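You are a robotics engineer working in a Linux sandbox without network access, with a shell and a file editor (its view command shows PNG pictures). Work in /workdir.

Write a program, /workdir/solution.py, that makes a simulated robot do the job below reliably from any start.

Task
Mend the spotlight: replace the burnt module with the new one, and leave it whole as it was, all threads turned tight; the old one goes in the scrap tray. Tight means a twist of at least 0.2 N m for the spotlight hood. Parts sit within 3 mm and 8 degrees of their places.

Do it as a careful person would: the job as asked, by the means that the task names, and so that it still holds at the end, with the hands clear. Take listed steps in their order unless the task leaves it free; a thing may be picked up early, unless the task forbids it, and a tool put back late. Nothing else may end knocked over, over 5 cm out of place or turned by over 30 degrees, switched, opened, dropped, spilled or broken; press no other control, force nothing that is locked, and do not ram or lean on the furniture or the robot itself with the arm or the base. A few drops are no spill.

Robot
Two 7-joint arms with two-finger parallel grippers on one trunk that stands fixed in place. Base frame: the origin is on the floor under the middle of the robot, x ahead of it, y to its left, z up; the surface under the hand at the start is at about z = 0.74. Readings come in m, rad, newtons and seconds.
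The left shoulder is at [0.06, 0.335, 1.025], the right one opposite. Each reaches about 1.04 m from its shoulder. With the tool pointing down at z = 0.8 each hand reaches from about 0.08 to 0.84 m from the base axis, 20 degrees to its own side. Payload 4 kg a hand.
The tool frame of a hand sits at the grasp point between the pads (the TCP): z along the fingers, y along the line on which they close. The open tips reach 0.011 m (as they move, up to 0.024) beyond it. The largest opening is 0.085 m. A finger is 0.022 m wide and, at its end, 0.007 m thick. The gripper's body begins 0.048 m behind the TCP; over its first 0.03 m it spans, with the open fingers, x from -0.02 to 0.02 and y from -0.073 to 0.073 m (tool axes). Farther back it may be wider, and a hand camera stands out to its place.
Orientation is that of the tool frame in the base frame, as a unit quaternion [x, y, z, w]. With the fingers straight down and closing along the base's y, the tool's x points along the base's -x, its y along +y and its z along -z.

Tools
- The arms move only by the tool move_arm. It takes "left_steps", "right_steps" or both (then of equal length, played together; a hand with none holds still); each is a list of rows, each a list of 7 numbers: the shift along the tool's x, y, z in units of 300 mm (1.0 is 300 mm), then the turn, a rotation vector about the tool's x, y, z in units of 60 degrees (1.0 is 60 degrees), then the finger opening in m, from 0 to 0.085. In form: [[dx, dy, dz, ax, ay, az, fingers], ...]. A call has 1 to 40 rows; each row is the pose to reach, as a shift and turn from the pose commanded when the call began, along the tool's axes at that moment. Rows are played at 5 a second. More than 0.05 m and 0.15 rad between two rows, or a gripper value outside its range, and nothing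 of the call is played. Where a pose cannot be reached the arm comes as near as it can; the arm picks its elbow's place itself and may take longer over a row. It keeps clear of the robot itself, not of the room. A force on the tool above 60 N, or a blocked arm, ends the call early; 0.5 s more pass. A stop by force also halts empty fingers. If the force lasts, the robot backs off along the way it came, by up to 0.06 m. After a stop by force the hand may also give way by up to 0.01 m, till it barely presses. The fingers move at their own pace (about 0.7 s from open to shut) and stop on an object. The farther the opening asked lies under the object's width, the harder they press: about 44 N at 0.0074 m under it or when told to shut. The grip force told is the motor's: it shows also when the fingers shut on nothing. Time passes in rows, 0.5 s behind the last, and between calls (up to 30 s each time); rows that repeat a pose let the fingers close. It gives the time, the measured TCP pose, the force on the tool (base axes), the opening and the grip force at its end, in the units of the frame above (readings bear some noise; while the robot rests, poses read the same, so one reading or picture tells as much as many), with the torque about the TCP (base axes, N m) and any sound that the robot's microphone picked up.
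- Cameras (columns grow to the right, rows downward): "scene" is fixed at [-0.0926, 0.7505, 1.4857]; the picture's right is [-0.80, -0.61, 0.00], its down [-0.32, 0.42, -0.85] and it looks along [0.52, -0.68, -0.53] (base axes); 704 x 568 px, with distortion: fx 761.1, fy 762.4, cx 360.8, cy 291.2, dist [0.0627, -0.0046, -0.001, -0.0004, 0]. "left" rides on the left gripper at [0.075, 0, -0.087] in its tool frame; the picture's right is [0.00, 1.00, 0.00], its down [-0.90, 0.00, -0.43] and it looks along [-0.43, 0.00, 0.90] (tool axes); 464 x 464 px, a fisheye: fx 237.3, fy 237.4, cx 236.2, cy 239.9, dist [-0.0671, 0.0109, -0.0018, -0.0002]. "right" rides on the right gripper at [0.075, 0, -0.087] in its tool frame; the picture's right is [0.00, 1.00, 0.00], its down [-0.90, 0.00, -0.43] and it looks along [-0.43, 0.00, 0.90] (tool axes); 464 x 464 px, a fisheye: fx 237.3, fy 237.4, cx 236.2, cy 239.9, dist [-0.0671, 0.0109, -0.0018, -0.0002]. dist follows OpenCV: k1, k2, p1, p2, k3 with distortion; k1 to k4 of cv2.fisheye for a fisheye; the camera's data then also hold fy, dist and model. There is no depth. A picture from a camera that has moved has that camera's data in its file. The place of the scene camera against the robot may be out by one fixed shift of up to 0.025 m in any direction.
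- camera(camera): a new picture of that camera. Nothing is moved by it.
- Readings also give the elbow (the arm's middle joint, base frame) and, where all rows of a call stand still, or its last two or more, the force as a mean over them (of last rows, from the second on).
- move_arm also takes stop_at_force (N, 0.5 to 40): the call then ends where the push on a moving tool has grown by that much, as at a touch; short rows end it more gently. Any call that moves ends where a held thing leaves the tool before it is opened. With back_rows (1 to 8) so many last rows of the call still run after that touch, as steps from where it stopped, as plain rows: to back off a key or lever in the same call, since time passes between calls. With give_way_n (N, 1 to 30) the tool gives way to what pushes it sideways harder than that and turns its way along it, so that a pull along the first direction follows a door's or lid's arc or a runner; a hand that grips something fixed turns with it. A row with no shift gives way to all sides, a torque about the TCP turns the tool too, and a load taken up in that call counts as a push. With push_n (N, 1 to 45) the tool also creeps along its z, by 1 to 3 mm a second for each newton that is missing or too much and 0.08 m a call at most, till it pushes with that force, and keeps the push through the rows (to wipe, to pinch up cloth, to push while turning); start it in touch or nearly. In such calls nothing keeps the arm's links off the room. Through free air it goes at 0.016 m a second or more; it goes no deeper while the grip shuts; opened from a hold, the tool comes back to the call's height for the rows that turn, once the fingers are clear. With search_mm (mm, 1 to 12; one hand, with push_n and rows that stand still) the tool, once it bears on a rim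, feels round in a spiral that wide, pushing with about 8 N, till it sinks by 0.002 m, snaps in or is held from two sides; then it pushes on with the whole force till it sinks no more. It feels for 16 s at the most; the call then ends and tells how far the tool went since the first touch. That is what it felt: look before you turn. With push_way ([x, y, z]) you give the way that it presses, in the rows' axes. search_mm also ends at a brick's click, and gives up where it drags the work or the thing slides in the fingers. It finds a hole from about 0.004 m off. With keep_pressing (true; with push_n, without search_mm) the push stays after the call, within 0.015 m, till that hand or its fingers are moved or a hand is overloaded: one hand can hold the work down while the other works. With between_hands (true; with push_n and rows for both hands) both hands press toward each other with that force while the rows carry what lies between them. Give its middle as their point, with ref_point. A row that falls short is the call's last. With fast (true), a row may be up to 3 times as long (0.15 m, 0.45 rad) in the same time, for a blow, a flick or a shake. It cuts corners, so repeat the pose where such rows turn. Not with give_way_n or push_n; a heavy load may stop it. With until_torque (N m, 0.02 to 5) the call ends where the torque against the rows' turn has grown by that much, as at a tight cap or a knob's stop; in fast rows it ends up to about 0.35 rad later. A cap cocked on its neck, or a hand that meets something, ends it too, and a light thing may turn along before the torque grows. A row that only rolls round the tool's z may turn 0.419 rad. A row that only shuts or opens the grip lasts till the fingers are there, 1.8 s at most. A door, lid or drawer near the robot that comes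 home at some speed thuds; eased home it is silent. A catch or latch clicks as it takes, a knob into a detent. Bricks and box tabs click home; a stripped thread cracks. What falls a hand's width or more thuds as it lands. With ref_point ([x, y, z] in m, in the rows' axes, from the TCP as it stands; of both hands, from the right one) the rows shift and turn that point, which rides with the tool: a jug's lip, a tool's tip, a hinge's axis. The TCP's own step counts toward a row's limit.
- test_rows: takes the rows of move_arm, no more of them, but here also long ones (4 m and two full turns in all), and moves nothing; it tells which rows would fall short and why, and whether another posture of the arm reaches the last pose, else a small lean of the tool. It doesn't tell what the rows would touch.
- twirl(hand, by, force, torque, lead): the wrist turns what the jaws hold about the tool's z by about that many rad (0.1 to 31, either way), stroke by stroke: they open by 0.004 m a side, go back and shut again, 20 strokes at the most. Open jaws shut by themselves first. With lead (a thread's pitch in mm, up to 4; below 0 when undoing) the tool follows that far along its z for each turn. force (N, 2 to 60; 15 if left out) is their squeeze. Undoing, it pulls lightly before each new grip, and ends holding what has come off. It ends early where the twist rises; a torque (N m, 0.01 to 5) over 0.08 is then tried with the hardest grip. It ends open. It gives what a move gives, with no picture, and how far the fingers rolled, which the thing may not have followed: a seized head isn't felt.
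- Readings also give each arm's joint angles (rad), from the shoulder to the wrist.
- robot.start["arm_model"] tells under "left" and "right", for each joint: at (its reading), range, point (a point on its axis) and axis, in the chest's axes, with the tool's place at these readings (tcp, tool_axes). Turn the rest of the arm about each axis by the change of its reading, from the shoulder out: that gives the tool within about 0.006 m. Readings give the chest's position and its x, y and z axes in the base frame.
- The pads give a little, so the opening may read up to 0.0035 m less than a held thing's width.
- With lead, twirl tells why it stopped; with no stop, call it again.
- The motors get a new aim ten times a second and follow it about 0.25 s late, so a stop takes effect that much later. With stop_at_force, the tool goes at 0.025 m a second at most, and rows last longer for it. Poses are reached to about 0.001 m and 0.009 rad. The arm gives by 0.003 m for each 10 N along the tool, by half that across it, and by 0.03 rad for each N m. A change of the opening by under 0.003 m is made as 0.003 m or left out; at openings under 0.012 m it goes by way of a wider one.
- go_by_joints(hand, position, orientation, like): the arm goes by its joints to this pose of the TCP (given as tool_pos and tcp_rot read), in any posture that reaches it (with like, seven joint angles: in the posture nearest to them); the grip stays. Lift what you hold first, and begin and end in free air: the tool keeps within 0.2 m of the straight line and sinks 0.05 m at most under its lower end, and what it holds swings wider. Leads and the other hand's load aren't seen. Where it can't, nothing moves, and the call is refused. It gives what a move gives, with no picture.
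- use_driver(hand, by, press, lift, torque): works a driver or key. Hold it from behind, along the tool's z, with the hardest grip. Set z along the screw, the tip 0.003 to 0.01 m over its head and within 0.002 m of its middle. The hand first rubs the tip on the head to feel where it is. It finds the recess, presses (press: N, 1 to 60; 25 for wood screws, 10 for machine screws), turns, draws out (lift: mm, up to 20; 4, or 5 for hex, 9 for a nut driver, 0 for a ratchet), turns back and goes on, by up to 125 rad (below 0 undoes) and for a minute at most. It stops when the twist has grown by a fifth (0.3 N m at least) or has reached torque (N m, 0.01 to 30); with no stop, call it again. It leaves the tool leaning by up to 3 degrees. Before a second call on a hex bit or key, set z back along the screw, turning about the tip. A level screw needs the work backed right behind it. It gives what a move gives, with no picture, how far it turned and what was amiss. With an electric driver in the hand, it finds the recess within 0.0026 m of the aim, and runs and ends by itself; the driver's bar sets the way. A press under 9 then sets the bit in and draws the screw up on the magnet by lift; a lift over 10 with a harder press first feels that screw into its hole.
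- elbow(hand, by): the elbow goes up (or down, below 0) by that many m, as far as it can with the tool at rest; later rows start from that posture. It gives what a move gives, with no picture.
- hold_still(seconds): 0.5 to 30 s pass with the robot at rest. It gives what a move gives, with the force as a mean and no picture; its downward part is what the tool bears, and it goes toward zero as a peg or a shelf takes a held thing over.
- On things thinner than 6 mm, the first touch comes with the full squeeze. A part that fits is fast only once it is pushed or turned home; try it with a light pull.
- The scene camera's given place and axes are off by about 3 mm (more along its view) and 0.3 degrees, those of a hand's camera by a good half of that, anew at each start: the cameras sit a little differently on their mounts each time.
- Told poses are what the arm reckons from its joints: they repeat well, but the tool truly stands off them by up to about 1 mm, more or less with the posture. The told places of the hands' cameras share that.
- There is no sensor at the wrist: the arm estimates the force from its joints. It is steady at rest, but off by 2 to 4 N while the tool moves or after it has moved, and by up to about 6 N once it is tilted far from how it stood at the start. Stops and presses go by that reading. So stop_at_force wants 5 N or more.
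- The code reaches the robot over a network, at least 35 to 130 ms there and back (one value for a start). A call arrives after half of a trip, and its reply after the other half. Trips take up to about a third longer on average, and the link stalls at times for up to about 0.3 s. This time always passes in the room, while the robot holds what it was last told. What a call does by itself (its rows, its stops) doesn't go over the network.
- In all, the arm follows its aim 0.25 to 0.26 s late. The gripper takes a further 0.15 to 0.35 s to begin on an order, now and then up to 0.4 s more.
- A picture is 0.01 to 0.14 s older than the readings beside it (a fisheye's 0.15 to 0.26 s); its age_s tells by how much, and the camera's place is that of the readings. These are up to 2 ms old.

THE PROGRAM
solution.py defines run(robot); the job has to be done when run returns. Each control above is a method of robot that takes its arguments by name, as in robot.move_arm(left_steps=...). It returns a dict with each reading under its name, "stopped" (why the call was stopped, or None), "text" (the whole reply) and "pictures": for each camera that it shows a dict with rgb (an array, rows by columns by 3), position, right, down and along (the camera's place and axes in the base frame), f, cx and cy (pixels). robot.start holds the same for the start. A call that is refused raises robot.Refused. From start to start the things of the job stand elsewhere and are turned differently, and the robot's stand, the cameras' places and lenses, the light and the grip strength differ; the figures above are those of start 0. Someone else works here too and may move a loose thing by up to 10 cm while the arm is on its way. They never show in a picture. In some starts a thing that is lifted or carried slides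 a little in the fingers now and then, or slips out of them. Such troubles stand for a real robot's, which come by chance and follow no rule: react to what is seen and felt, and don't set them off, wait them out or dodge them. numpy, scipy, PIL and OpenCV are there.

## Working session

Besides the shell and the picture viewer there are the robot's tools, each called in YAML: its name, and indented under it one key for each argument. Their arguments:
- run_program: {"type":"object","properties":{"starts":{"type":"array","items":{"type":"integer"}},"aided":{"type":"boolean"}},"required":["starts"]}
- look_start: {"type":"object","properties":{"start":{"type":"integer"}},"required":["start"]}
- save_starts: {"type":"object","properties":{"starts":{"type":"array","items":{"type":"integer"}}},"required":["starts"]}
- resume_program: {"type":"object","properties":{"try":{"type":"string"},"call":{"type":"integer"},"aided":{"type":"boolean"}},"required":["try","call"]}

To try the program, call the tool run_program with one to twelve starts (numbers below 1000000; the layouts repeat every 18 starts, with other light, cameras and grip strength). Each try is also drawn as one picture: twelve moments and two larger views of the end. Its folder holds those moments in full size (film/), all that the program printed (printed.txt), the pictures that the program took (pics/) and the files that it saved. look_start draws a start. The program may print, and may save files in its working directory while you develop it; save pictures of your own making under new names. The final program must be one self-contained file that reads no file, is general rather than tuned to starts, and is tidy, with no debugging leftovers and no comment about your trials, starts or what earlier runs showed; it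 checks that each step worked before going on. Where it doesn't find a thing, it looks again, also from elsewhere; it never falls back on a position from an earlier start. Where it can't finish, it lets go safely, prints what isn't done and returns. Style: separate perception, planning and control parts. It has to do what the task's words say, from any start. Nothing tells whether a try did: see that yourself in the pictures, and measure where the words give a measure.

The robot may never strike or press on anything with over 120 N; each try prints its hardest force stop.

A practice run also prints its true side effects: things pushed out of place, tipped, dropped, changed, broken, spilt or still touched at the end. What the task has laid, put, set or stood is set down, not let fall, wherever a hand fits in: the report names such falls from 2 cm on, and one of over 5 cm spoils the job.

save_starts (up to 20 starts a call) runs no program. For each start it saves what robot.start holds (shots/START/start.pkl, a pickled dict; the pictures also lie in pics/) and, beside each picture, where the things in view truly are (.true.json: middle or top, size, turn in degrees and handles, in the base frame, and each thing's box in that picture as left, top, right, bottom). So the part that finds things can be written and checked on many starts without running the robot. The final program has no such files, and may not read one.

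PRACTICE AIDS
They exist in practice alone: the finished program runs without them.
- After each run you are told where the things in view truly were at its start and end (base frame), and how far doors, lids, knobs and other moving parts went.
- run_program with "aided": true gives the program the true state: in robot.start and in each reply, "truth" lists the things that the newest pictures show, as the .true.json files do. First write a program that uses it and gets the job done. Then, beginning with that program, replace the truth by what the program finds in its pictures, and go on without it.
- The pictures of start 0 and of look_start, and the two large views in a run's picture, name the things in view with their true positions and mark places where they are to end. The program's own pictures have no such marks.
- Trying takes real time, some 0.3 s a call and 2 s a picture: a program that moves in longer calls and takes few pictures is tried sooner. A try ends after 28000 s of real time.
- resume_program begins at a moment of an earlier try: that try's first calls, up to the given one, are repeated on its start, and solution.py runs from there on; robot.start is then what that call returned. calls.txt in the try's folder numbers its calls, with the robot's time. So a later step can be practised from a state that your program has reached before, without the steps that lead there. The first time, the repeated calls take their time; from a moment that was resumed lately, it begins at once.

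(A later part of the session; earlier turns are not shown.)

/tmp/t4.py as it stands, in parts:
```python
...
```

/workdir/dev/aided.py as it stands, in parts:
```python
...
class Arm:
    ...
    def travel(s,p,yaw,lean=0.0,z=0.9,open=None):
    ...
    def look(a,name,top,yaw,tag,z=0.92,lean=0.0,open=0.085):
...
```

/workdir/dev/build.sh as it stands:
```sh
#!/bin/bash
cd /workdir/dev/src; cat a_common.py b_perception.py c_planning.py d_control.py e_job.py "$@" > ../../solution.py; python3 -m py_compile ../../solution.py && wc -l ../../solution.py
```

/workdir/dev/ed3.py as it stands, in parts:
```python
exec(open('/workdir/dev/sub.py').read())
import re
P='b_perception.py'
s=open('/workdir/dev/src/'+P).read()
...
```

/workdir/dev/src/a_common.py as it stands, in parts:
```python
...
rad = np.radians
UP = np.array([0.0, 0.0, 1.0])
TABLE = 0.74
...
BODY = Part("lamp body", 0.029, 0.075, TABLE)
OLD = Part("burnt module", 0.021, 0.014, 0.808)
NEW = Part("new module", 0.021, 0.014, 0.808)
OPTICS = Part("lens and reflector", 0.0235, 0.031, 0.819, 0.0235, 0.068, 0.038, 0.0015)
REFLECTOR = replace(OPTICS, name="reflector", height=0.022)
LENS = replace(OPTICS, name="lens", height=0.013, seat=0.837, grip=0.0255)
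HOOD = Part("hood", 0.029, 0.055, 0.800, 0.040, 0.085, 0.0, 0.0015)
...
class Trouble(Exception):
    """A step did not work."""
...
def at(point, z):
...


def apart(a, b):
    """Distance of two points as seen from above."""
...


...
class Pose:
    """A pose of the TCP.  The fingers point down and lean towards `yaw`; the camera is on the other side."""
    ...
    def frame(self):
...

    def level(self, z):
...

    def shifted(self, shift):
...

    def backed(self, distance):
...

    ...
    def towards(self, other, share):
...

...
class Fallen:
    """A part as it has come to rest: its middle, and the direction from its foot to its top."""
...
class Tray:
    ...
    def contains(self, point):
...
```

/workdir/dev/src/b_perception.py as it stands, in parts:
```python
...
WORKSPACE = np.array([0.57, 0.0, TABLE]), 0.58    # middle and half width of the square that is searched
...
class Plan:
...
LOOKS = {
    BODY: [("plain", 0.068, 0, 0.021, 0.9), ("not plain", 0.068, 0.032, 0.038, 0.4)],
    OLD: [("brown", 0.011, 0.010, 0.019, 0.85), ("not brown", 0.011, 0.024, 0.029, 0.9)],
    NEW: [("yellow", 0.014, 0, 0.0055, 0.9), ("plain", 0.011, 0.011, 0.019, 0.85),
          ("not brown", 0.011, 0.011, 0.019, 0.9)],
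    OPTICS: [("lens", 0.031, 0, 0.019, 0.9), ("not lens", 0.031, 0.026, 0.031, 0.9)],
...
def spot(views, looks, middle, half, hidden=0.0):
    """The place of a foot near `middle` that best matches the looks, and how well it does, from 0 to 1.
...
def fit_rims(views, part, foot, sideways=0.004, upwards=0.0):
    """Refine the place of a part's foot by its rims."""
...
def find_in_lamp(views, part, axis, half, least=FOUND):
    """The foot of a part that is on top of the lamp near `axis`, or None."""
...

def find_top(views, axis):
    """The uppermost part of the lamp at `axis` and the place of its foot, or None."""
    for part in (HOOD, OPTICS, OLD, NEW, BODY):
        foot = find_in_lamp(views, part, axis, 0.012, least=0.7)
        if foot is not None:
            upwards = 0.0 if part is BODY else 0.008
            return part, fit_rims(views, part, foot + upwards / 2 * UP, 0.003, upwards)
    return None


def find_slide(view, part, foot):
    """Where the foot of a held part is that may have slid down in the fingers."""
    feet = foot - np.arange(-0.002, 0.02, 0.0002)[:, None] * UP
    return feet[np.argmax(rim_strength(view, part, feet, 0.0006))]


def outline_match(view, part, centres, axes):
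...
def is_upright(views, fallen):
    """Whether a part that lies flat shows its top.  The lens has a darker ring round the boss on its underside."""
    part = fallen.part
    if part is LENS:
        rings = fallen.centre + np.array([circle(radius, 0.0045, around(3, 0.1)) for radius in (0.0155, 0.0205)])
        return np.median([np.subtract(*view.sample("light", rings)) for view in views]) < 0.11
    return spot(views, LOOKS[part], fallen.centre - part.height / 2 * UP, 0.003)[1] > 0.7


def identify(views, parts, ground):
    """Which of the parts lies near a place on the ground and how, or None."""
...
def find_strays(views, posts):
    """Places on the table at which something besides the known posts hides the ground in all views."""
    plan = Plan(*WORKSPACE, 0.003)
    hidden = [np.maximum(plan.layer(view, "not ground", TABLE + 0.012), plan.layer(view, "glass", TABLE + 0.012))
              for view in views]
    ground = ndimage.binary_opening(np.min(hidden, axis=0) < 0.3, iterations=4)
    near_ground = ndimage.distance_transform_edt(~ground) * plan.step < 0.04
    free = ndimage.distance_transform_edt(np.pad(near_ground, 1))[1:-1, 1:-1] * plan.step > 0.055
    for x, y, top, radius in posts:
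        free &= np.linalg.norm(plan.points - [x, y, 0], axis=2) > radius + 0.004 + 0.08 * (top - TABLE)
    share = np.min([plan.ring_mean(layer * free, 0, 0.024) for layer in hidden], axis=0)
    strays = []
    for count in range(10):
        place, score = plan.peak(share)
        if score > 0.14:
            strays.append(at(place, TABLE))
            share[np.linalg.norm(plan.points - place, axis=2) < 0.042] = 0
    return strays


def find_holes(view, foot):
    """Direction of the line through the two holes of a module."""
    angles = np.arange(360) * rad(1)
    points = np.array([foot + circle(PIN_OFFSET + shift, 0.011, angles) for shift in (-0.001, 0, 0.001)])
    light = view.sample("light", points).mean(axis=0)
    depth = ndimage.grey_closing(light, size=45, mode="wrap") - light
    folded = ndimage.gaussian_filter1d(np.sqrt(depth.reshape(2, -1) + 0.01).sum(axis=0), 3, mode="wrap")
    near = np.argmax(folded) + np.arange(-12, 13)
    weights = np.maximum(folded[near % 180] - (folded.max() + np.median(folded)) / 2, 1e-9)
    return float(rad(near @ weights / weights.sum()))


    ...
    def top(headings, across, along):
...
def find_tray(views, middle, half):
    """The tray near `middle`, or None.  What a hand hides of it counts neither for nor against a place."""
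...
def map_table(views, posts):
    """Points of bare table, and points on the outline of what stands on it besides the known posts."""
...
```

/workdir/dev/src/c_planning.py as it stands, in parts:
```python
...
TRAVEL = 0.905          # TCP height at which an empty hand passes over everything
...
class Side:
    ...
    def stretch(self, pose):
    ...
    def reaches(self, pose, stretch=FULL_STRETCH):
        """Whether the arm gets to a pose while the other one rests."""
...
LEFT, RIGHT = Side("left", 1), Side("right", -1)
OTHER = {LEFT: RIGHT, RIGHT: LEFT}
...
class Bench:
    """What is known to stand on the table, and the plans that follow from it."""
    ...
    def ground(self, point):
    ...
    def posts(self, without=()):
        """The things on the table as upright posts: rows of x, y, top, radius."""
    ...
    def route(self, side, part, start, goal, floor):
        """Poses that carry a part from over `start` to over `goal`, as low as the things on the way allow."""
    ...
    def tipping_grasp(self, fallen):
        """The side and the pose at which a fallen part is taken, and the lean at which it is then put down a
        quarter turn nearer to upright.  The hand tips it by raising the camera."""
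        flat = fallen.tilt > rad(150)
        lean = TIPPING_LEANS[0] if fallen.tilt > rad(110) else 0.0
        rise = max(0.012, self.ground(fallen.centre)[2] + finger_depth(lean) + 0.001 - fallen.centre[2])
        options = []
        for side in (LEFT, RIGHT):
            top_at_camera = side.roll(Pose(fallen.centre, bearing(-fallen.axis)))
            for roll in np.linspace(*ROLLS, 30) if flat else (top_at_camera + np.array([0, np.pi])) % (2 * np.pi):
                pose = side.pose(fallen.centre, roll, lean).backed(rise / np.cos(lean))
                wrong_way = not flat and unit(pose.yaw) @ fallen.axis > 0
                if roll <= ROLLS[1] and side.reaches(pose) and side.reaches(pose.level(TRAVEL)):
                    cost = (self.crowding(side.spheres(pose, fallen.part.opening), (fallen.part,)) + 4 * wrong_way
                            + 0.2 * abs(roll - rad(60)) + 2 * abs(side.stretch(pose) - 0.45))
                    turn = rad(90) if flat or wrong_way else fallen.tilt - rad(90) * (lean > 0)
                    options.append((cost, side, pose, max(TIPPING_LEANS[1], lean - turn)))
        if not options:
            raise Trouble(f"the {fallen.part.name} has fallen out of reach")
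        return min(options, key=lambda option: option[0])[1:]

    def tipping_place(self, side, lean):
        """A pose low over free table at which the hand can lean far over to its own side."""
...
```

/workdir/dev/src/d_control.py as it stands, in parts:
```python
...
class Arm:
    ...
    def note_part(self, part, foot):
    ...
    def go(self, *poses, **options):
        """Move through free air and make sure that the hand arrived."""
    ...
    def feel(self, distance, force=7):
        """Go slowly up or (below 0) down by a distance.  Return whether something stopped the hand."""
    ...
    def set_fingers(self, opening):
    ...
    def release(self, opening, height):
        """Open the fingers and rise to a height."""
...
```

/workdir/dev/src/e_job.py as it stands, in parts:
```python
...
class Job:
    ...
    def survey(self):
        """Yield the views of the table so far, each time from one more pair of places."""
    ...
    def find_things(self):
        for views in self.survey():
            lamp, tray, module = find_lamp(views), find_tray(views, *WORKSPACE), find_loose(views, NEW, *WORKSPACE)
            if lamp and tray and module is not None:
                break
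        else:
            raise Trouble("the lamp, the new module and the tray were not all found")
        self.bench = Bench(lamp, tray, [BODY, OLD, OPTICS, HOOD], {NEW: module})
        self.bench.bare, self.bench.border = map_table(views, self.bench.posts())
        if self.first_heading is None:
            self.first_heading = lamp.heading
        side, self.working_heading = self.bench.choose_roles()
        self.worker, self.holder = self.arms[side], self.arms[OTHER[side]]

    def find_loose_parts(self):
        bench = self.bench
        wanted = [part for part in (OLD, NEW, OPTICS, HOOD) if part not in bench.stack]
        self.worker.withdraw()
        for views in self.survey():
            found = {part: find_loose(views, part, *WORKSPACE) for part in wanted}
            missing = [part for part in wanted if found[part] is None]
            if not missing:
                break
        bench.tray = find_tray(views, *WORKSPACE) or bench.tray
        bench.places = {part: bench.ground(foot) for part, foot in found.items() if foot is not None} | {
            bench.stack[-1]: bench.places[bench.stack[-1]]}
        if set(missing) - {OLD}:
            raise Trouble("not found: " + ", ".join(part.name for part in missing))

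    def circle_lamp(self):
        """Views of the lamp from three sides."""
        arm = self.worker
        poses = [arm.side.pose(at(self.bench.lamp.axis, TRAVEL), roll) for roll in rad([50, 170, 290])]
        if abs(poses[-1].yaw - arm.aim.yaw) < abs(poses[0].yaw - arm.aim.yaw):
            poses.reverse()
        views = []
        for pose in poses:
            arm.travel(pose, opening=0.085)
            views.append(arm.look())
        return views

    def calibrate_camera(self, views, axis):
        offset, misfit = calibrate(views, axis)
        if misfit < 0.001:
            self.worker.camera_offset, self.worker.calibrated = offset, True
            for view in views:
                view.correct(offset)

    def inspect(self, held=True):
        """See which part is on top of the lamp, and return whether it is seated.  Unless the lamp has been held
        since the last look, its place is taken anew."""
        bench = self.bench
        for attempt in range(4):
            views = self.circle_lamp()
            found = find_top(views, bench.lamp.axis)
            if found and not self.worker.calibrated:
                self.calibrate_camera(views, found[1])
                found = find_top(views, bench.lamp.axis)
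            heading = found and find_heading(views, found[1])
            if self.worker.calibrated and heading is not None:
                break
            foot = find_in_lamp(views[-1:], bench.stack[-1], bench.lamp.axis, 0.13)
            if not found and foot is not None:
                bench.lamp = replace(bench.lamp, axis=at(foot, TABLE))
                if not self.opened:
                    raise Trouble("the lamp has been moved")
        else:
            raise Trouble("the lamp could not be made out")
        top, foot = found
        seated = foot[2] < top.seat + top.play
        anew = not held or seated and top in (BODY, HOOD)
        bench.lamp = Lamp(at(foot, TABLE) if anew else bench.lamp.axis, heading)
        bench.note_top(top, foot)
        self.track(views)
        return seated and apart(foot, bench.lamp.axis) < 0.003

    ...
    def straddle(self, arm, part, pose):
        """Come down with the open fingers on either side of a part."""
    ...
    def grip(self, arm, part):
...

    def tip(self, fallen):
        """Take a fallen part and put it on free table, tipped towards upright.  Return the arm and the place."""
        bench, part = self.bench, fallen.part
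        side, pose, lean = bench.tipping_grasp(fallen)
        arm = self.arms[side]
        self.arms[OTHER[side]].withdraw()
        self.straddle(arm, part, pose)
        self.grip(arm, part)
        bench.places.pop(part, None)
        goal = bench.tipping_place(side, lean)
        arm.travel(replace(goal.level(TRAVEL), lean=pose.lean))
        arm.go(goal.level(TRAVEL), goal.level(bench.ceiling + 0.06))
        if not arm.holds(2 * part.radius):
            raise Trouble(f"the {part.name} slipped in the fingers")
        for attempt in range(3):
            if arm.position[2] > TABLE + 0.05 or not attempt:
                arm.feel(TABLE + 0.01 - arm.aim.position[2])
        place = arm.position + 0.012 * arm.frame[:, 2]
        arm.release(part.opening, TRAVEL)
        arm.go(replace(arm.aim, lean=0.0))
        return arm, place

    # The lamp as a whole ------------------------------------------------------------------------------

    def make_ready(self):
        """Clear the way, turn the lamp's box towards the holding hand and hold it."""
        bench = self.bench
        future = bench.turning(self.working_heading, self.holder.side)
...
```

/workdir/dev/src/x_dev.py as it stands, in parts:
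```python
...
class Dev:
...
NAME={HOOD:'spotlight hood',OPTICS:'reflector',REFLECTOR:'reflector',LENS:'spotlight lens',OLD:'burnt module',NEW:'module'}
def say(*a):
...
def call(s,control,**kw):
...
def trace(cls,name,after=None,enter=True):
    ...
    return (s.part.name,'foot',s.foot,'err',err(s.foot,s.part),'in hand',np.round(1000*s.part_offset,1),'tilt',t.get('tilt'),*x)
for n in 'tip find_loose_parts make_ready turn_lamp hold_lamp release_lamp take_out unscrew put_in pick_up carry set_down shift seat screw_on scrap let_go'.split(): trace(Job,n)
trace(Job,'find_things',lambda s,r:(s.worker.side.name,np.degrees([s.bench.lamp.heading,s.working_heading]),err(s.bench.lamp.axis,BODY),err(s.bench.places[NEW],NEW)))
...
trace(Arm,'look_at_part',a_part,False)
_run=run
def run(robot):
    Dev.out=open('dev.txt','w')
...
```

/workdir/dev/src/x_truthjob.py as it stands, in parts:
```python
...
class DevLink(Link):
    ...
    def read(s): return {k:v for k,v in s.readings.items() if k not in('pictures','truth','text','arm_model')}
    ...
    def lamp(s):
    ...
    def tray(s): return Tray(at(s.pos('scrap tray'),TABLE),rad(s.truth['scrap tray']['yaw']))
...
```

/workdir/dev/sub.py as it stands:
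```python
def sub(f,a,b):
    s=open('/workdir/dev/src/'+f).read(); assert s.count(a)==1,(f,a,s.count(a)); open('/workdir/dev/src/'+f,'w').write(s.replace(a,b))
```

```bash
cd /workdir; cat > dev/ed4.py <<'EOF'
exec(open('/workdir/dev/sub.py').read())
P='b_perception.py'; J='e_job.py'
def between(f,a,b):
    s=open('/workdir/dev/src/'+f).read(); i=s.index(a); return s[i:s.index(b,i)]
sub(P,between(P,'    strays = []\n','\n\n\ndef find_holes'),'''    share = ndimage.gaussian_filter(share, 1)
    peaks = (share == ndimage.maximum_filter(share, 11)) & (share > 0.14)
    return [at(place, TABLE) for place in plan.points[peaks][np.argsort(-share[peaks])]]''')
sub(P,between(P,'def find_top','def find_slide'),'''def find_top(views, axis):
    """The uppermost part of the lamp at `axis` and the place of its foot, or None."""
    for part in (HOOD, OPTICS, REFLECTOR, OLD, NEW, BODY):
        foot = find_in_lamp(views, part, axis, 0.012, least=0.7)
        if foot is None:
            continue
        if part is OPTICS:
            on_module, score = spot(views, LOOKS[LENS], at(foot, NEW.top), 0.004)
            if score > spot(views, LOOKS[OPTICS], foot, 0.004)[1]:
                part, foot = LENS, on_module
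        upwards = 0.0 if part is BODY else 0.008
        return part, fit_rims(views, part, foot + upwards / 2 * UP, 0.003, upwards)
    return None


''')
sub(J,between(J,'            if lamp and tray and module is not None:','        if self.first_heading is None'),'''            if lamp and tray and module is not None:
                break
        if not (lamp and tray):
            raise Trouble("the lamp and the tray were not both found")
        self.bench = Bench(lamp, tray, [BODY, OLD, OPTICS, HOOD], {})
        if module is None:
            self.find_loose_parts()
        else:
            self.bench.places[NEW] = module
            self.bench.bare, self.bench.border = map_table(views, self.bench.posts())
''')
sub(J,between(J,'    def find_loose_parts','    def calibrate_camera'),'''    def find_loose_parts(self):
        """Look at all that stands on the table besides the lamp and the tray, and stand up what has fallen over."""
        bench = self.bench
        known = [bench.places.pop(part) for part in bench.loose]
        self.withdraw()
        *_, views = self.survey()
        bench.tray = find_tray(views, *WORKSPACE) or bench.tray
        found = []
        for place in find_strays(views, bench.posts()) + known:
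            wanted = bench.missing + [OPTICS] * (REFLECTOR in bench.missing and LENS in bench.missing)
            if wanted and all(apart(place, fallen.centre) > fallen.part.radius + 0.01 for fallen in found):
                fallen = self.examine(place, wanted)
                if fallen and all(apart(fallen.centre, other.centre) > 0.02 for other in found):
                    found.append(fallen)
                    bench.places[fallen.part] = bench.ground(fallen.centre)
        bench.bare, bench.border = map_table(views, bench.posts())
        for fallen in found:
            self.stand_up(fallen)
        self.withdraw()
        if set(bench.missing) - {OLD}:
            raise Trouble("not found: " + ", ".join(part.name for part in bench.missing))

    def examine(self, place, parts):
        """Which of the parts lies near a place and how, or None."""
        over = Pose(at(place, TRAVEL), 0.0)
        sides = [side for side in (LEFT, RIGHT) if side.reaches(over)]
        if not sides:
            return None
        side = min(sides, key=lambda side: abs(side.stretch(over) - 0.45) - 0.15 * self.arms[side].calibrated)
        self.arms[OTHER[side]].withdraw()
        return identify(self.circle(self.arms[side], place), parts, self.bench.ground(place))

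    def circle(self, arm, place):
        """Views of a place from three sides."""
        poses = [arm.side.pose(at(place, TRAVEL), roll) for roll in rad([50, 170, 290])]
        if abs(poses[-1].yaw - arm.aim.yaw) < abs(poses[0].yaw - arm.aim.yaw):
            poses.reverse()
        views = []
        for pose in poses:
            arm.travel(pose, opening=0.085)
            views.append(arm.look())
        return views

''')
sub(J,'views = self.circle_lamp()','views = self.circle(self.worker, bench.lamp.axis)')
sub(J,'seated = foot[2] < top.seat + top.play','seated = -0.006 < foot[2] - top.seat < top.play')
sub(J,between(J,'    def tip(self','    # The lamp as a whole'),'''    def stand_up(self, fallen):
        """Tip a fallen part till it stands upright.  The burnt module only has to lie flat or in the tray."""
        bench, part = self.bench, fallen.part
        for attempt in range(6):
            bench.places[part] = bench.ground(fallen.centre)
            if fallen.tilt == 0 or part is OLD and (fallen.tilt == np.pi or bench.tray.contains(fallen.centre)):
                return
            expected = self.tip(fallen)
            fallen = self.examine(expected.centre, [part])
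            if fallen is None:
                raise Trouble(f"the {part.name} has rolled away")
            if 0 < fallen.tilt < np.pi and fallen.axis @ expected.axis < 0:
                fallen = replace(fallen, axis=-fallen.axis)
        raise Trouble(f"the {part.name} does not stand up")

    def tip(self, fallen):
        """Take a fallen part and put it on free table, tipped towards upright.  Return how it was let go of."""
        bench, part = self.bench, fallen.part
        side, pose, lean = bench.tipping_grasp(fallen)
        arm = self.arms[side]
        self.arms[OTHER[side]].withdraw()
        self.straddle(arm, part, pose)
        self.grip(arm, part)
        arm.note_part(part, fallen.centre)
        bench.places.pop(part, None)
        goal = bench.tipping_place(side, lean)
        arm.travel(replace(goal.level(TRAVEL), lean=pose.lean))
        arm.go(goal.level(TRAVEL), goal.level(bench.ceiling + 0.06))
        for attempt in range(3):
            if arm.position[2] > TABLE + 0.05 or not attempt:
                arm.feel(TABLE + 0.01 - arm.aim.position[2])
        expected = Fallen(part, arm.foot, goal.frame @ pose.frame.T @ fallen.axis)
        arm.release(part.opening, TRAVEL)
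        arm.go(replace(arm.aim, lean=0.0))
        return expected

    def withdraw(self):
        for arm in self.arms.values():
            arm.withdraw()

''')
sub('c_planning.py','''        if not options:
            raise Trouble(f"the {fallen.part.name} has fallen out of reach")
        return min(options, key=lambda option: option[0])[1:]
''','''        cost, *plan = min(options, key=lambda option: option[0], default=[np.inf])
        if cost > 10:
            raise Trouble(f"the {fallen.part.name} has fallen where no hand can take it")
        return plan
''')
EOF
python3 dev/ed4.py; python3 dev/t4.py | cut -c1-200 | head -5
```

```text
10 2 0.3s [('lector', 8), ('module', 3), ('module', 2), ('t hood', 10), ('t hood', 31), ('lector', 85), ('lector', 137), ('lector', 122), ('lector', 157), ('lector', 56), ('module', 299), ('module', 3
50 2 0.3s [('module', 3), ('module', 2), ('t hood', 10), ('lector', 1), ('t hood', 28), ('lector', 86), ('t lens', 3), ('lector', 138), ('lector', 125), ('lector', 156), ('lector', 57), ('module', 301
75 2 0.3s [('t lens', 2), ('module', 3), ('module', 2), ('t hood', 10), ('lector', 1), ('t hood', 31), ('lector', 86), ('lector', 138), ('lector', 123), ('lector', 157), ('lector', 63), ('module', 299
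137 6 0.4s [('t lens', 3), ('module', 3), ('module', 2), ('t hood', 10), ('t hood', 149), ('lector', 19), ('module', 301)] missed []
170 2 0.3s [('t lens', 3), ('module', 3), ('module', 2), ('lector', 7), ('t hood', 10), ('t hood', 31), ('t hood', 136), ('t hood', 149), ('t hood', 172), ('t hood', 205), ('module', 299), ('module', 
```

```bash
cd /workdir; cat > dev/ed5.py <<'EOF'
exec(open('/workdir/dev/sub.py').read())
sub('b_perception.py','''    if part is LENS:
        rings''','''    if part is OPTICS:
        return True
    if part is LENS:
        rings''')
sub('x_dev.py',"for n in 'tip find_loose","for n in 'stand_up tip find_loose")
sub('x_dev.py',"_run=run\n","""def a_ex(s,r,place,parts):
    if r is None: return (place,None,[p.name[:4] for p in parts])
    t=Dev.seen.get(NAME[r.part],{}); return (r.part.name,r.centre,'tilt %.0f'%np.degrees(r.tilt),'true',t.get('centre'),t.get('tilt'))
trace(Job,'examine',a_ex,False)
_run=run
""")
EOF
python3 dev/ed5.py
cat > dev/src/x_drop.py <<'EOF'

ATTEMPTS=14
class Drop: rng=None; n=0; MAX=3; P=0.4; DS=[0.0,0.008,0.016,0.022,0.028,0.034,0.04,0.1]
_carry=Job.carry
def carry(s,arm,goal,floor=TABLE):
    if Drop.rng is None: Drop.rng=np.random.default_rng(int(abs(arm.link.robot.start['left_tool_pos'][0])*1e5))
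    r=Drop.rng
    if Drop.n<Drop.MAX and r.random()<Drop.P*(0.5 if arm.part is OLD else 1):
        d=r.choice(Drop.DS); way=s.bench.route(arm.side,arm.part,arm.aim,goal,floor)
        fine=[(i,a.towards(b,t)) for i,(a,b) in enumerate(zip(way,way[1:])) for t in np.linspace(0,1,8)]
        i,p=min(fine,key=lambda x:abs(apart(x[1].position,s.bench.lamp.axis)-d))
        arm.go(way[0],step=0.01); arm.go(*way[1:i+1],p,pause=False)
        Drop.n+=1; say('DROP',arm.part.name,'d %.3f'%apart(p.position,s.bench.lamp.axis),'foot',arm.foot)
        arm.link.call('move_arm',**{arm.side.name+'_steps':[[0,0,0,0,0,0,2*arm.part.radius+0.012]]*4})
        arm.go(arm.aim.shifted(0.04*UP),opening=None) if False else None
        arm.link.call('move_arm',**{arm.side.name+'_steps':[[0,0,-0.04/0.3,0,0,0,2*arm.part.radius+0.012]]*2}); arm.aim=arm.aim.backed(0.04)
        arm.set_fingers(arm.opening)
        say('NOT NOTICED')
    return _carry(s,arm,goal,floor)
Job.carry=carry
EOF
dev/build.sh x_dev.py x_drop.py
```

```text
1686 ../../solution.py
```

run_program:
  starts: [3,14,5,8]
  aided: true

```text
start 3: the program ran to its end; ended at 2453 s after 1273 calls; force stops 0; side effects: none; picture: runs/018_start3/film.png
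truly, at the start (base frame, m): spotlight body middle [0.621, -0.199, 0.777], turned -39.0 degrees; module middle [0.65, -0.066, 0.747], turned -91.0 degrees; spotlight lens middle [0.6, -0.225, 0.844], turned -39.0 degrees; spotlight hood middle [0.6, -0.225, 0.827], turned -39.0 degrees; scrap tray top [0.601, 0.232, 0.744], turned -110.0 degrees; scrap tray middle [0.601, 0.232, 0.756], turned -110.0 degrees
truly, at the end (base frame, m): spotlight body middle [0.65, -0.258, 0.777], turned -35.0 degrees; module middle [0.559, -0.305, 0.747], turned 122.0 degrees; reflector middle [0.472, -0.15, 0.751], turned 49.0 degrees; spotlight lens middle [0.26, -0.145, 0.746], turned 71.0 degrees; spotlight hood middle [0.514, -0.28, 0.767], turned -53.0 degrees; burnt module middle [0.363, -0.116, 0.747], turned -34.0 degrees; scrap tray top [0.601, 0.232, 0.744], turned -110.0 degrees; scrap tray middle [0.601, 0.232, 0.756], turned -110.0 degrees
Interrupted: the new module slipped in the fingers.
Interrupted: not found: reflector.
Interrupted: the fingers met something on their way to the new module.
Interrupted: the new module did not stay in its place.
Interrupted: the new module did not stay in its place.
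Interrupted: the new module did not stay in its place.
Interrupted: the new module did not stay in its place.
Interrupted: the new module did not stay in its place.
Interrupted: the new module did not stay in its place.
Interrupted: the new module did not stay in its place.
Interrupted: the new module did not stay in its place.
Interrupted: the new module did not stay in its place.
Interrupted: the new module did not stay in its place.
Interrupted: the new module did not stay in its place.
Not done: replace the module; close the lamp and tighten its hood; put the burnt module in the tray.

start 14: the program ran to its end; ended at 1513 s after 715 calls; force stops 0; side effects: none; picture: runs/018_start14/film.png
truly, at the start (base frame, m): spotlight body middle [0.526, -0.075, 0.777], turned -157.0 degrees; module middle [0.721, -0.149, 0.747], turned 31.0 degrees; spotlight lens middle [0.513, -0.044, 0.844], turned -157.0 degrees; spotlight hood middle [0.513, -0.044, 0.827], turned -157.0 degrees; scrap tray top [0.639, 0.159, 0.744], turned -91.0 degrees; scrap tray middle [0.639, 0.159, 0.756], turned -91.0 degrees
truly, at the end (base frame, m): spotlight body middle [0.526, -0.075, 0.777], turned -158.0 degrees; module middle [0.466, -0.281, 0.747], turned -36.0 degrees; reflector middle [0.478, 0.276, 0.751], turned 80.0 degrees; spotlight lens middle [0.482, 0.267, 0.769], turned 89.0 degrees; spotlight hood middle [0.425, 0.005, 0.767], turned -72.0 degrees; burnt module middle [0.336, -0.04, 0.747], turned -162.0 degrees; scrap tray top [0.639, 0.159, 0.744], turned -91.0 degrees; scrap tray middle [0.639, 0.159, 0.756], turned -91.0 degrees
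Interrupted: the new module slipped in the fingers.
Interrupted: the new module slipped in the fingers.
Interrupted: the lens and reflector slipped in the fingers.
Interrupted: the new module slipped in the fingers.
Interrupted: the new module has fallen where no hand can take it.
Interrupted: the new module does not stand up.
Interrupted: the lens slipped in the fingers.
Interrupted: move_arm was refused: row 1 steps farther than a row can; nothing moved.
Interrupted: move_arm was refused: row 1 steps farther than a row can; nothing moved.
Interrupted: move_arm was refused: row 1 steps farther than a row can; nothing moved.
Interrupted: move_arm was refused: row 1 steps farther than a row can; nothing moved.
Interrupted: move_arm was refused: row 1 steps farther than a row can; nothing moved.
Interrupted: move_arm was refused: row 1 steps farther than a row can; nothing moved.
Interrupted: move_arm was refused: row 1 steps farther than a row can; nothing moved.
Not done: replace the module; close the lamp and tighten its hood; put the burnt module in the tray.

start 5: the program ran to its end; ended at 1065 s after 499 calls; force stops 0; side effects: none; picture: runs/018_start5/film.png
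truly, at the start (base frame, m): spotlight body middle [0.541, -0.038, 0.777], turned -76.0 degrees; module middle [0.695, -0.174, 0.747], turned -179.0 degrees; spotlight lens middle [0.508, -0.046, 0.844], turned -76.0 degrees; spotlight hood middle [0.508, -0.046, 0.827], turned -76.0 degrees; scrap tray top [0.614, 0.273, 0.744], turned -125.0 degrees; scrap tray middle [0.614, 0.273, 0.756], turned -125.0 degrees; leaflet middle [0.872, 0.003, 0.873], turned -89.0 degrees
truly, at the end (base frame, m): spotlight body middle [0.538, -0.036, 0.777], turned -76.0 degrees; spotlight hood middle [0.506, -0.044, 0.827], turned 44.0 degrees; burnt module middle [0.611, 0.267, 0.751], turned -105.0 degrees; scrap tray top [0.614, 0.273, 0.744], turned -125.0 degrees; scrap tray middle [0.614, 0.273, 0.756], turned -125.0 degrees
Interrupted: the new module slipped in the fingers.
Interrupted: the new module slipped in the fingers.
Interrupted: the lens slipped in the fingers.
The spotlight is mended, and the burnt module is in the scrap tray.

start 8: the program ran to its end; ended at 702 s after 355 calls; force stops 0; side effects: none; picture: runs/018_start8/film.png
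truly, at the start (base frame, m): spotlight body middle [0.576, -0.019, 0.777], turned -161.0 degrees; module middle [0.742, 0.043, 0.747], turned 110.0 degrees; spotlight lens middle [0.565, 0.012, 0.844], turned -161.0 degrees; spotlight hood middle [0.565, 0.012, 0.827], turned -161.0 degrees; scrap tray top [0.664, 0.264, 0.744], turned -64.0 degrees; scrap tray middle [0.664, 0.264, 0.756], turned -64.0 degrees
truly, at the end (base frame, m): spotlight body middle [0.576, -0.019, 0.777], turned -160.0 degrees; module middle [0.696, 0.11, 0.747], turned 110.0 degrees; reflector middle [0.451, -0.244, 0.751], turned -70.0 degrees; spotlight lens middle [0.599, 0.184, 0.746], turned -56.0 degrees; spotlight hood middle [0.486, 0.08, 0.767], turned 133.0 degrees; burnt module middle [0.564, 0.012, 0.815], turned -160.0 degrees; scrap tray top [0.664, 0.264, 0.744], turned -64.0 degrees; scrap tray middle [0.664, 0.264, 0.756], turned -64.0 degrees
Interrupted: the lens and reflector slipped in the fingers.
Interrupted: the reflector has rolled away.
Interrupted: move_arm was refused: row 1 steps farther than a row can; nothing moved.
Interrupted: move_arm was refused: row 1 steps farther than a row can; nothing moved.
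Interrupted: move_arm was refused: row 1 steps farther than a row can; nothing moved.
Interrupted: move_arm was refused: row 1 steps farther than a row can; nothing moved.
Interrupted: move_arm was refused: row 1 steps farther than a row can; nothing moved.
Interrupted: move_arm was refused: row 1 steps farther than a row can; nothing moved.
Interrupted: move_arm was refused: row 1 steps farther than a row can; nothing moved.
Interrupted: move_arm was refused: row 1 steps farther than a row can; nothing moved.
Interrupted: move_arm was refused: row 1 steps farther than a row can; nothing moved.
Interrupted: move_arm was refused: row 1 steps farther than a row can; nothing moved.
Interrupted: move_arm was refused: row 1 steps farther than a row can; nothing moved.
Interrupted: move_arm was refused: row 1 steps farther than a row can; nothing moved.
Not done: replace the module; close the lamp and tighten its hood; put the burnt module in the tray.
```

```bash
cd /workdir; f(){ sed -n "/DROP/,\$p" runs/018_start$1/dev.txt | grep -v 'look_at_part\|carry\|set_down\|release_lamp\|hold_lamp' | cut -c1-190 | head -$2; }; f 3 48; echo; f 8 40
```

```text
 302 #130    DROP new module d 0.008 foot [ 0.5931 -0.2224  0.8355]
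 307 #134    TROUBLE in put_in the new module slipped in the fingers
 307 #134  let_go
 336 #147   -> inspect lamp body True dz 0.0 err [ 0.9 -0.2  0. ] off axis [0. 0.] axis [ 0.6008 -0.2243] hd 51.0 51.0
 336 #147  find_loose_parts
 378 #170     -> examine new module [ 0.5595 -0.3055  0.7465] tilt 0 true [0.559, -0.305, 0.747] 0
 390 #176     -> examine burnt module [ 0.364  -0.1155  0.7465] tilt 0 true [0.363, -0.116, 0.747] 0
 403 #182     -> examine lens [ 0.607  -0.3275  0.7639] tilt 23 true [0.606, -0.327, 0.765] 0
 413 #188     -> examine hood [ 0.5145 -0.2795  0.7685] tilt 0 true [0.514, -0.28, 0.767] 0
 423 #194     -> examine [ 0.639 -0.201  0.74 ] None ['refl']
 423 #194    stand_up ('new module', array([ 0.5595, -0.3055,  0.7465]), array([0., 0., 1.]))
 423 #194    stand_up ('burnt module', array([ 0.364 , -0.1155,  0.7465]), array([0., 0., 1.]))
 423 #194    stand_up ('lens', array([ 0.607 , -0.3275,  0.7639]), array([-0.3829,  0.0796,  0.9203]))
 423 #194      tip ('lens', array([ 0.607 , -0.3275,  0.7639]), array([-0.3829,  0.0796,  0.9203]))
 462 #209       -> examine lens [ 0.4684 -0.1504  0.7639] tilt 31 true [0.468, -0.151, 0.765] 0
 462 #209      tip ('lens', array([ 0.4684, -0.1504,  0.7639]), array([-0.2298, -0.469 ,  0.8528]))
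 509 #226       -> examine lens [0.424  0.1892 0.749 ] tilt 0 true [0.423, 0.189, 0.746] 0
 509 #226    stand_up ('hood', array([ 0.5145, -0.2795,  0.7685]), array([0., 0., 1.]))
 519 #229    TROUBLE in find_loose_parts not found: reflector
 519 #229  let_go
 528 #235   -> inspect lamp body True dz 0.0 err [ 0.9 -0.3  0. ] off axis [0. 0.] axis [ 0.6008 -0.2244] hd 51.0 51.0
 528 #235  find_loose_parts
 570 #258     -> examine lens [0.424 0.189 0.749] tilt 0 true [0.423, 0.189, 0.746] 0
 590 #267     -> examine new module [ 0.56  -0.305  0.747] tilt 0 true [0.559, -0.305, 0.747] 0
 602 #273     -> examine burnt module [ 0.364  -0.1155  0.7465] tilt 0 true [0.363, -0.116, 0.747] 0
 613 #279     -> examine hood [ 0.5145 -0.2795  0.769 ] tilt 0 true [0.514, -0.28, 0.767] 0
 622 #285     -> examine reflector [ 0.473 -0.15   0.752] tilt 0 true [0.472, -0.15, 0.751] 0
 622 #285    stand_up ('lens', array([0.424, 0.189, 0.749]), array([0., 0., 1.]))
 622 #285    stand_up ('new module', array([ 0.56 , -0.305,  0.747]), array([0., 0., 1.]))
 622 #285    stand_up ('burnt module', array([ 0.364 , -0.1155,  0.7465]), array([0., 0., 1.]))
 622 #285    stand_up ('hood', array([ 0.5145, -0.2795,  0.769 ]), array([0., 0., 1.]))
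 622 #285    stand_up ('reflector', array([ 0.473, -0.15 ,  0.752]), array([0., 0., 1.]))
 630 #287  make_ready
 630 #287    shift lens 
 630 #287      pick_up right lens
 635 #289         -> sight lens moved 0.6 [0.4234 0.189  0.74  ] err [0.4 0.  0. ]
 641 #292         -> sight lens moved 0.5 [0.4234 0.1895 0.74  ] err [0.4 0.5 0. ]
 686 #301    shift new module 
 686 #301      pick_up right new module
 690 #303         -> sight new module moved 0.4 [ 0.5597 -0.3053  0.74  ] err [ 0.7 -0.3  0. ]
 694 #305        TROUBLE in pick_up the fingers met something on their way to the new module
 694 #305      TROUBLE in shift the fingers met something on their way to the new module
 694 #305    TROUBLE in make_ready the fingers met something on their way to the new module
 694 #305  let_go
 717 #320   -> inspect lamp body True dz 0.0 err [1.  0.6 0. ] off axis [0. 0.] axis [ 0.6318 -0.2849] hd 54.8 55.0
 717 #320  find_loose_parts
 759 #342     -> examine lens [ 0.2605 -0.1     0.749 ] tilt 0 true [0.26, -0.1, 0.746] 0
 772 #348     -> examine new module [ 0.56   -0.3055  0.747 ] tilt 0 true [0.559, -0.305, 0.747] 0

 193 #89     DROP lens and reflector d 0.008 foot [0.5673 0.0211 0.8422]
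 198 #93     TROUBLE in take_out the lens and reflector slipped in the fingers
 198 #93   let_go
 225 #104   -> inspect burnt module True dz -0.4 err [ 0.1  0.8 -0.4] off axis [0. 0.] axis [0.5641 0.0128] hd -70.2 -70.0
 225 #104  find_loose_parts
 267 #127     -> examine lens [0.5985 0.1845 0.7485] tilt 0 true [0.599, 0.184, 0.746] 0
 278 #133     -> examine new module [0.6965 0.11   0.7475] tilt 0 true [0.696, 0.11, 0.747] 0
 289 #139     -> examine reflector [0.594  0.096  0.7515] tilt 180 true [0.594, 0.095, 0.751] 180
 298 #145     -> examine hood [0.4855 0.0805 0.768 ] tilt 0 true [0.486, 0.08, 0.767] 0
 298 #145    stand_up ('lens', array([0.5985, 0.1845, 0.7485]), array([0., 0., 1.]))
 298 #145    stand_up ('new module', array([0.6965, 0.11  , 0.7475]), array([0., 0., 1.]))
 298 #145    stand_up ('reflector', array([0.594 , 0.096 , 0.7515]), array([-0., -0., -1.]))
 298 #145      tip ('reflector', array([0.594 , 0.096 , 0.7515]), array([-0., -0., -1.]))
 342 #160       -> examine [0.4371 0.1854 0.7635] None ['refl']
 342 #160      TROUBLE in stand_up the reflector has rolled away
 342 #160    TROUBLE in find_loose_parts the reflector has rolled away
 342 #160  let_go
 361 #169   -> inspect burnt module True dz -0.2 err [ 0.1  0.8 -0.2] off axis [0. 0.] axis [0.5641 0.0128] hd -70.2 -70.0
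 361 #169  find_loose_parts
 403 #192     -> examine lens [0.5985 0.1845 0.7485] tilt 0 true [0.599, 0.184, 0.746] 0
 414 #198     -> examine new module [0.696  0.11   0.7475] tilt 0 true [0.696, 0.11, 0.747] 0
 425 #204     -> examine hood [0.4855 0.0805 0.768 ] tilt 0 true [0.486, 0.08, 0.767] 0
 434 #210     -> examine reflector [0.474  0.179  0.7625] tilt 89 true [0.474, 0.178, 0.764] 90
 434 #210    stand_up ('lens', array([0.5985, 0.1845, 0.7485]), array([0., 0., 1.]))
 434 #210    stand_up ('new module', array([0.696 , 0.11  , 0.7475]), array([0., 0., 1.]))
 434 #210    stand_up ('hood', array([0.4855, 0.0805, 0.768 ]), array([0., 0., 1.]))
 434 #210    stand_up ('reflector', array([0.474 , 0.179 , 0.7625]), array([0.1583, 0.9873, 0.0139]))
 434 #210      tip ('reflector', array([0.474 , 0.179 , 0.7625]), array([0.1583, 0.9873, 0.0139]))
 481 #226       -> examine reflector [ 0.4359 -0.2034  0.7525] tilt 180 true None None
 481 #226      tip ('reflector', array([ 0.4359, -0.2034,  0.7525]), array([-0., -0., -1.]))
 499 #232        !! ['heard: thud']
 499 #232        STOP stopped in row 14 (right hand): the held thing left the tool; the commanded pose is now the measured one
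 499 #232        REFUSED move_arm was refused: row 1 steps farther than a row can; nothing moved
 499 #232        TROUBLE in tip move_arm was refused: row 1 steps farther than a row can; nothing moved
 499 #232      TROUBLE in stand_up move_arm was refused: row 1 steps farther than a row can; nothing moved
 499 #232    TROUBLE in find_loose_parts move_arm was refused: row 1 steps farther than a row can; nothing moved
 499 #232  let_go
 499 #232    REFUSED move_arm was refused: row 1 steps farther than a row can; nothing moved
 509 #238   -> inspect burnt module True dz -0.4 err [ 0.1  0.6 -0.4] off axis [0. 0.] axis [0.5641 0.0126] hd -70.2 -70.0
 509 #238  find_loose_parts
```

```bash
cd /workdir; f(){ sed -n "/DROP/,\$p" runs/018_start$1/dev.txt | grep -v 'look_at_part\|carry\|set_down\|release_lamp\|hold_lamp\|stand_up (\|TROUBLE in [fms]\|let_go\|find_loose_parts$' | cut -c1-150 ; }; f 14 | grep -v 'examine \(hood\|burnt\)\|sight' | sed -n '1,75p' | sed 's/array//g; s/  */ /g'; f 3 | sed -n '42,54p' | sed 's/  */ /g'
```

```text
 72 #36 DROP new module d 0.124 foot [ 0.634 -0.0257 0.7598]
 86 #43 find_things
 92 #47 -> find_things left [-67.75 -67.75] [-0.9 0.2 0. ] [-1. -1. 0.]
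 92 #47 make_ready
 108 #55 -> calibrate_camera True [-3.1006 -1.0291 1.3923]
 108 #55 -> inspect hood True dz 0.2 err [ 0.4 -0.1 0.2] off axis [0. 0.] axis [ 0.5134 -0.0441] hd -67.2 -67.0
 130 #66 -> inspect hood True dz 0.2 err [0.3 0.2 0.2] off axis [0. 0.] axis [ 0.5133 -0.0438] hd -67.2 -67.0
 130 #66 take_out hood
 140 #69 unscrew 0.00019999999999997797
 247 #109 -> inspect lens and reflector True dz 0.4 err [0.1 0.1 0.4] off axis [-0.3 -0.1] axis [ 0.5133 -0.0438] hd -67.0 -67.0
 247 #109 take_out lens and reflector
 258 #115 DROP lens and reflector d 0.000 foot [ 0.5138 -0.0435 0.8422]
 263 #119 TROUBLE in take_out the lens and reflector slipped in the fingers
 292 #131 -> inspect lens and reflector True dz 0.0 err [-0.4 -0.4 0. ] off axis [0. 0.] axis [ 0.5136 -0.0444] hd -67.5 -67.0
 334 #154 -> examine new module [ 0.635 -0.0255 0.749 ] tilt 0 true [0.635, -0.025, 0.747] 0
 352 #162 make_ready
 362 #168 -> inspect lens and reflector True dz 0.2 err [-0.4 -0.3 0.2] off axis [0. 0.] axis [ 0.5136 -0.0443] hd -67.5 -67.0
 384 #179 -> inspect lens and reflector True dz 0.8 err [-0.2 -0.5 0.8] off axis [0. 0.] axis [ 0.5138 -0.0445] hd -67.2 -67.0
 384 #179 take_out lens and reflector
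 415 #195 -> inspect burnt module True dz 0.6 err [-0.4 -0.4 0.6] off axis [-0.2 0.1] axis [ 0.5138 -0.0445] hd -67.5 -68.0
 415 #195 take_out burnt module
 449 #211 -> inspect lamp body True dz 0.0 err [ 0.4 -0.8 0. ] off axis [0. 0.] axis [ 0.5139 -0.0447] hd -67.5 -68.0
 449 #211 put_in new module
 449 #211 pick_up left new module
 473 #225 DROP new module d 0.016 foot [ 0.5294 -0.0425 0.8347]
 478 #229 TROUBLE in put_in the new module slipped in the fingers
 508 #242 -> inspect lamp body True dz 0.0 err [ 0. -0.6 0. ] off axis [0. 0.] axis [ 0.5135 -0.0445] hd -67.8 -68.0
 549 #265 -> examine new module [ 0.6345 -0.0645 0.7506] tilt 20 true [0.635, -0.063, 0.747] 180
 571 #274 -> examine lens [0.514 0.064 0.7639] tilt 19 true [0.514, 0.064, 0.765] 0
 606 #292 -> examine [0.711 0.195 0.74 ] None ['refl']
 617 #298 -> examine [ 0.531 -0.087 0.74 ] None ['refl']
 627 #304 -> examine [0.708 0.138 0.74 ] None ['refl']
 627 #304 tip ('new module', ([ 0.6345, -0.0645, 0.7506]), ([ 0.2287, -0.2565, 0.9391]))
 627 #304 TROUBLE in tip the new module has fallen where no hand can take it
 644 #312 -> inspect lamp body True dz 0.0 err [-0.1 -0.7 0. ] off axis [0. 0.] axis [ 0.5134 -0.0446] hd -67.8 -68.0
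 685 #335 -> examine new module [ 0.6345 -0.064 0.7506] tilt 21 true [0.635, -0.063, 0.747] 180
 706 #344 -> examine lens [0.5135 0.064 0.7639] tilt 21 true [0.514, 0.064, 0.765] 0
 742 #362 -> examine [0.711 0.198 0.74 ] None ['refl']
 752 #368 -> examine [ 0.531 -0.087 0.74 ] None ['refl']
 752 #368 tip ('new module', ([ 0.6345, -0.064 , 0.7506]), ([ 0.2674, -0.2365, 0.9341]))
 802 #386 -> examine new module [ 0.4241 -0.1971 0.7511] tilt 18 true [0.424, -0.197, 0.747] 180
 802 #386 tip ('new module', ([ 0.4241, -0.1971, 0.7511]), ([0.2265, 0.2069, 0.9518]))
 840 #400 -> examine new module [ 0.424 -0.1992 0.7511] tilt 18 true [0.424, -0.198, 0.747] 180
 840 #400 tip ('new module', ([ 0.424 , -0.1992, 0.7511]), ([0.2265, 0.2069, 0.9518]))
 876 #414 -> examine new module [ 0.4236 -0.1979 0.7511] tilt 18 true [0.423, -0.197, 0.747] 180
 876 #414 tip ('new module', ([ 0.4236, -0.1979, 0.7511]), ([0.2265, 0.2069, 0.9518]))
 914 #428 -> examine new module [ 0.4236 -0.1989 0.7511] tilt 21 true [0.424, -0.198, 0.747] 180
 914 #428 tip ('new module', ([ 0.4236, -0.1989, 0.7511]), ([ 0.1272, -0.3421, 0.931 ]))
 962 #445 -> examine new module [0.4369 0.1922 0.7515] tilt 180 true [0.437, 0.192, 0.747] 180
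 962 #445 tip ('new module', ([0.4369, 0.1922, 0.7515]), ([-0., -0., -1.]))
1002 #460 -> examine new module [0.4368 0.1833 0.7625] tilt 87 true [0.437, 0.182, 0.761] 90
1021 #469 -> inspect lamp body True dz 0.0 err [-0.2 -0.7 0. ] off axis [0. 0.] axis [ 0.5133 -0.0446] hd -67.8 -68.0
1064 #492 -> examine lens [0.514 0.064 0.7639] tilt 17 true [0.514, 0.064, 0.765] 0
1100 #510 -> examine new module [0.437 0.183 0.762] tilt 92 true [0.437, 0.182, 0.761] 90
1111 #516 -> examine [ 0.531 -0.087 0.74 ] None ['refl']
1121 #522 -> examine [0.708 0.147 0.74 ] None ['refl']
1130 #528 -> examine [0.708 0.195 0.74 ] None ['refl']
1130 #528 tip ('lens', ([0.514 , 0.064 , 0.7639]), ([0.2664, 0.1087, 0.9577]))
1167 #542 -> examine lens [0.4698 0.2833 0.7639] tilt 25 true [0.47, 0.284, 0.765] 0
1167 #542 tip ('lens', ([0.4698, 0.2833, 0.7639]), ([0.1507, 0.3931, 0.9071]))
1203 #556 -> examine lens [0.4707 0.2755 0.7639] tilt 17 true [0.47, 0.276, 0.765] 0
1203 #556 tip ('lens', ([0.4707, 0.2755, 0.7639]), ([0.2423, 0.1533, 0.958 ]))
1238 #570 -> examine lens [0.4701 0.2813 0.7639] tilt 24 true [0.47, 0.282, 0.765] 0
1238 #570 tip ('lens', ([0.4701, 0.2813, 0.7639]), ([0.2483, 0.3165, 0.9155]))
1273 #584 -> examine lens [0.4694 0.274 0.7639] tilt 26 true [0.469, 0.274, 0.765] 0
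1273 #584 tip ('lens', ([0.4694, 0.274 , 0.7639]), ([0.2723, 0.3415, 0.8996]))
1284 #588 STOP stopped in row 5 (left hand): the held thing left the tool; the commanded pose is now the measured one
1286 #589 TROUBLE in tip the lens slipped in the fingers
1305 #599 -> inspect lamp body True dz 0.0 err [ 0. -0.6 0. ] off axis [0. 0.] axis [ 0.5135 -0.0445] hd -67.8 -68.0
1346 #622 -> examine lens and reflector [0.4825 0.267 0.761 ] tilt 0 true [0.478, 0.276, 0.751] 0
1381 #640 -> examine new module [0.437 0.183 0.763] tilt 92 true [0.437, 0.182, 0.761] 90
1381 #640 tip ('new module', ([0.437, 0.183, 0.763]), ([ 0.1281, 0.991 , -0.0398]))
1407 #647 !! ['heard: thud']
1407 #647 STOP stopped in row 13 (right hand): the held thing left the tool; the commanded pose is now the measured one
1407 #647 REFUSED move_arm was refused: row 1 steps farther than a row can; nothing moved
 854 #390 -> sight new module moved 0.1 [ 0.5597 -0.3059 0.74 ] err [ 0.7 -0.9 0. ]
 856 #392 -> sight new module moved 0.3 [ 0.5599 -0.3057 0.74 ] err [ 0.9 -0.7 0. ]
 864 #397 -> sight new module moved 0.3 [ 0.5597 -0.3059 0.74 ] err [ 0.7 -0.9 0. ]
 866 #399 -> sight new module moved 0.8 [ 0.5605 -0.306 0.74 ] err [ 1.5 -1. 0. ]
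 875 #404 -> sight new module moved 0.6 [ 0.5599 -0.3058 0.74 ] err [ 0.9 -0.8 0. ]
 877 #406 -> sight new module moved 0.2 [ 0.56 -0.306 0.74 ] err [ 1. -1. 0.]
 886 #411 -> sight new module moved 0.3 [ 0.5599 -0.3057 0.74 ] err [ 0.9 -0.7 0. ]
 886 #411 TROUBLE in pick_up the new module did not stay in its place
 900 #419 -> inspect lamp body True dz 0.0 err [1.2 0.1 0. ] off axis [0. 0.] axis [ 0.632 -0.2854] hd 55.0 55.0
 944 #442 -> examine lens [ 0.2605 -0.145 0.749 ] tilt 0 true [0.26, -0.145, 0.746] 0
 958 #448 -> examine new module [ 0.5595 -0.3055 0.7465] tilt 0 true [0.559, -0.305, 0.747] 0
 970 #454 -> examine burnt module [ 0.364 -0.1155 0.7465] tilt 0 true [0.363, -0.116, 0.747] 0
 980 #460 -> examine hood [ 0.5145 -0.28 0.769 ] tilt 0 true [0.514, -0.28, 0.767] 0
```

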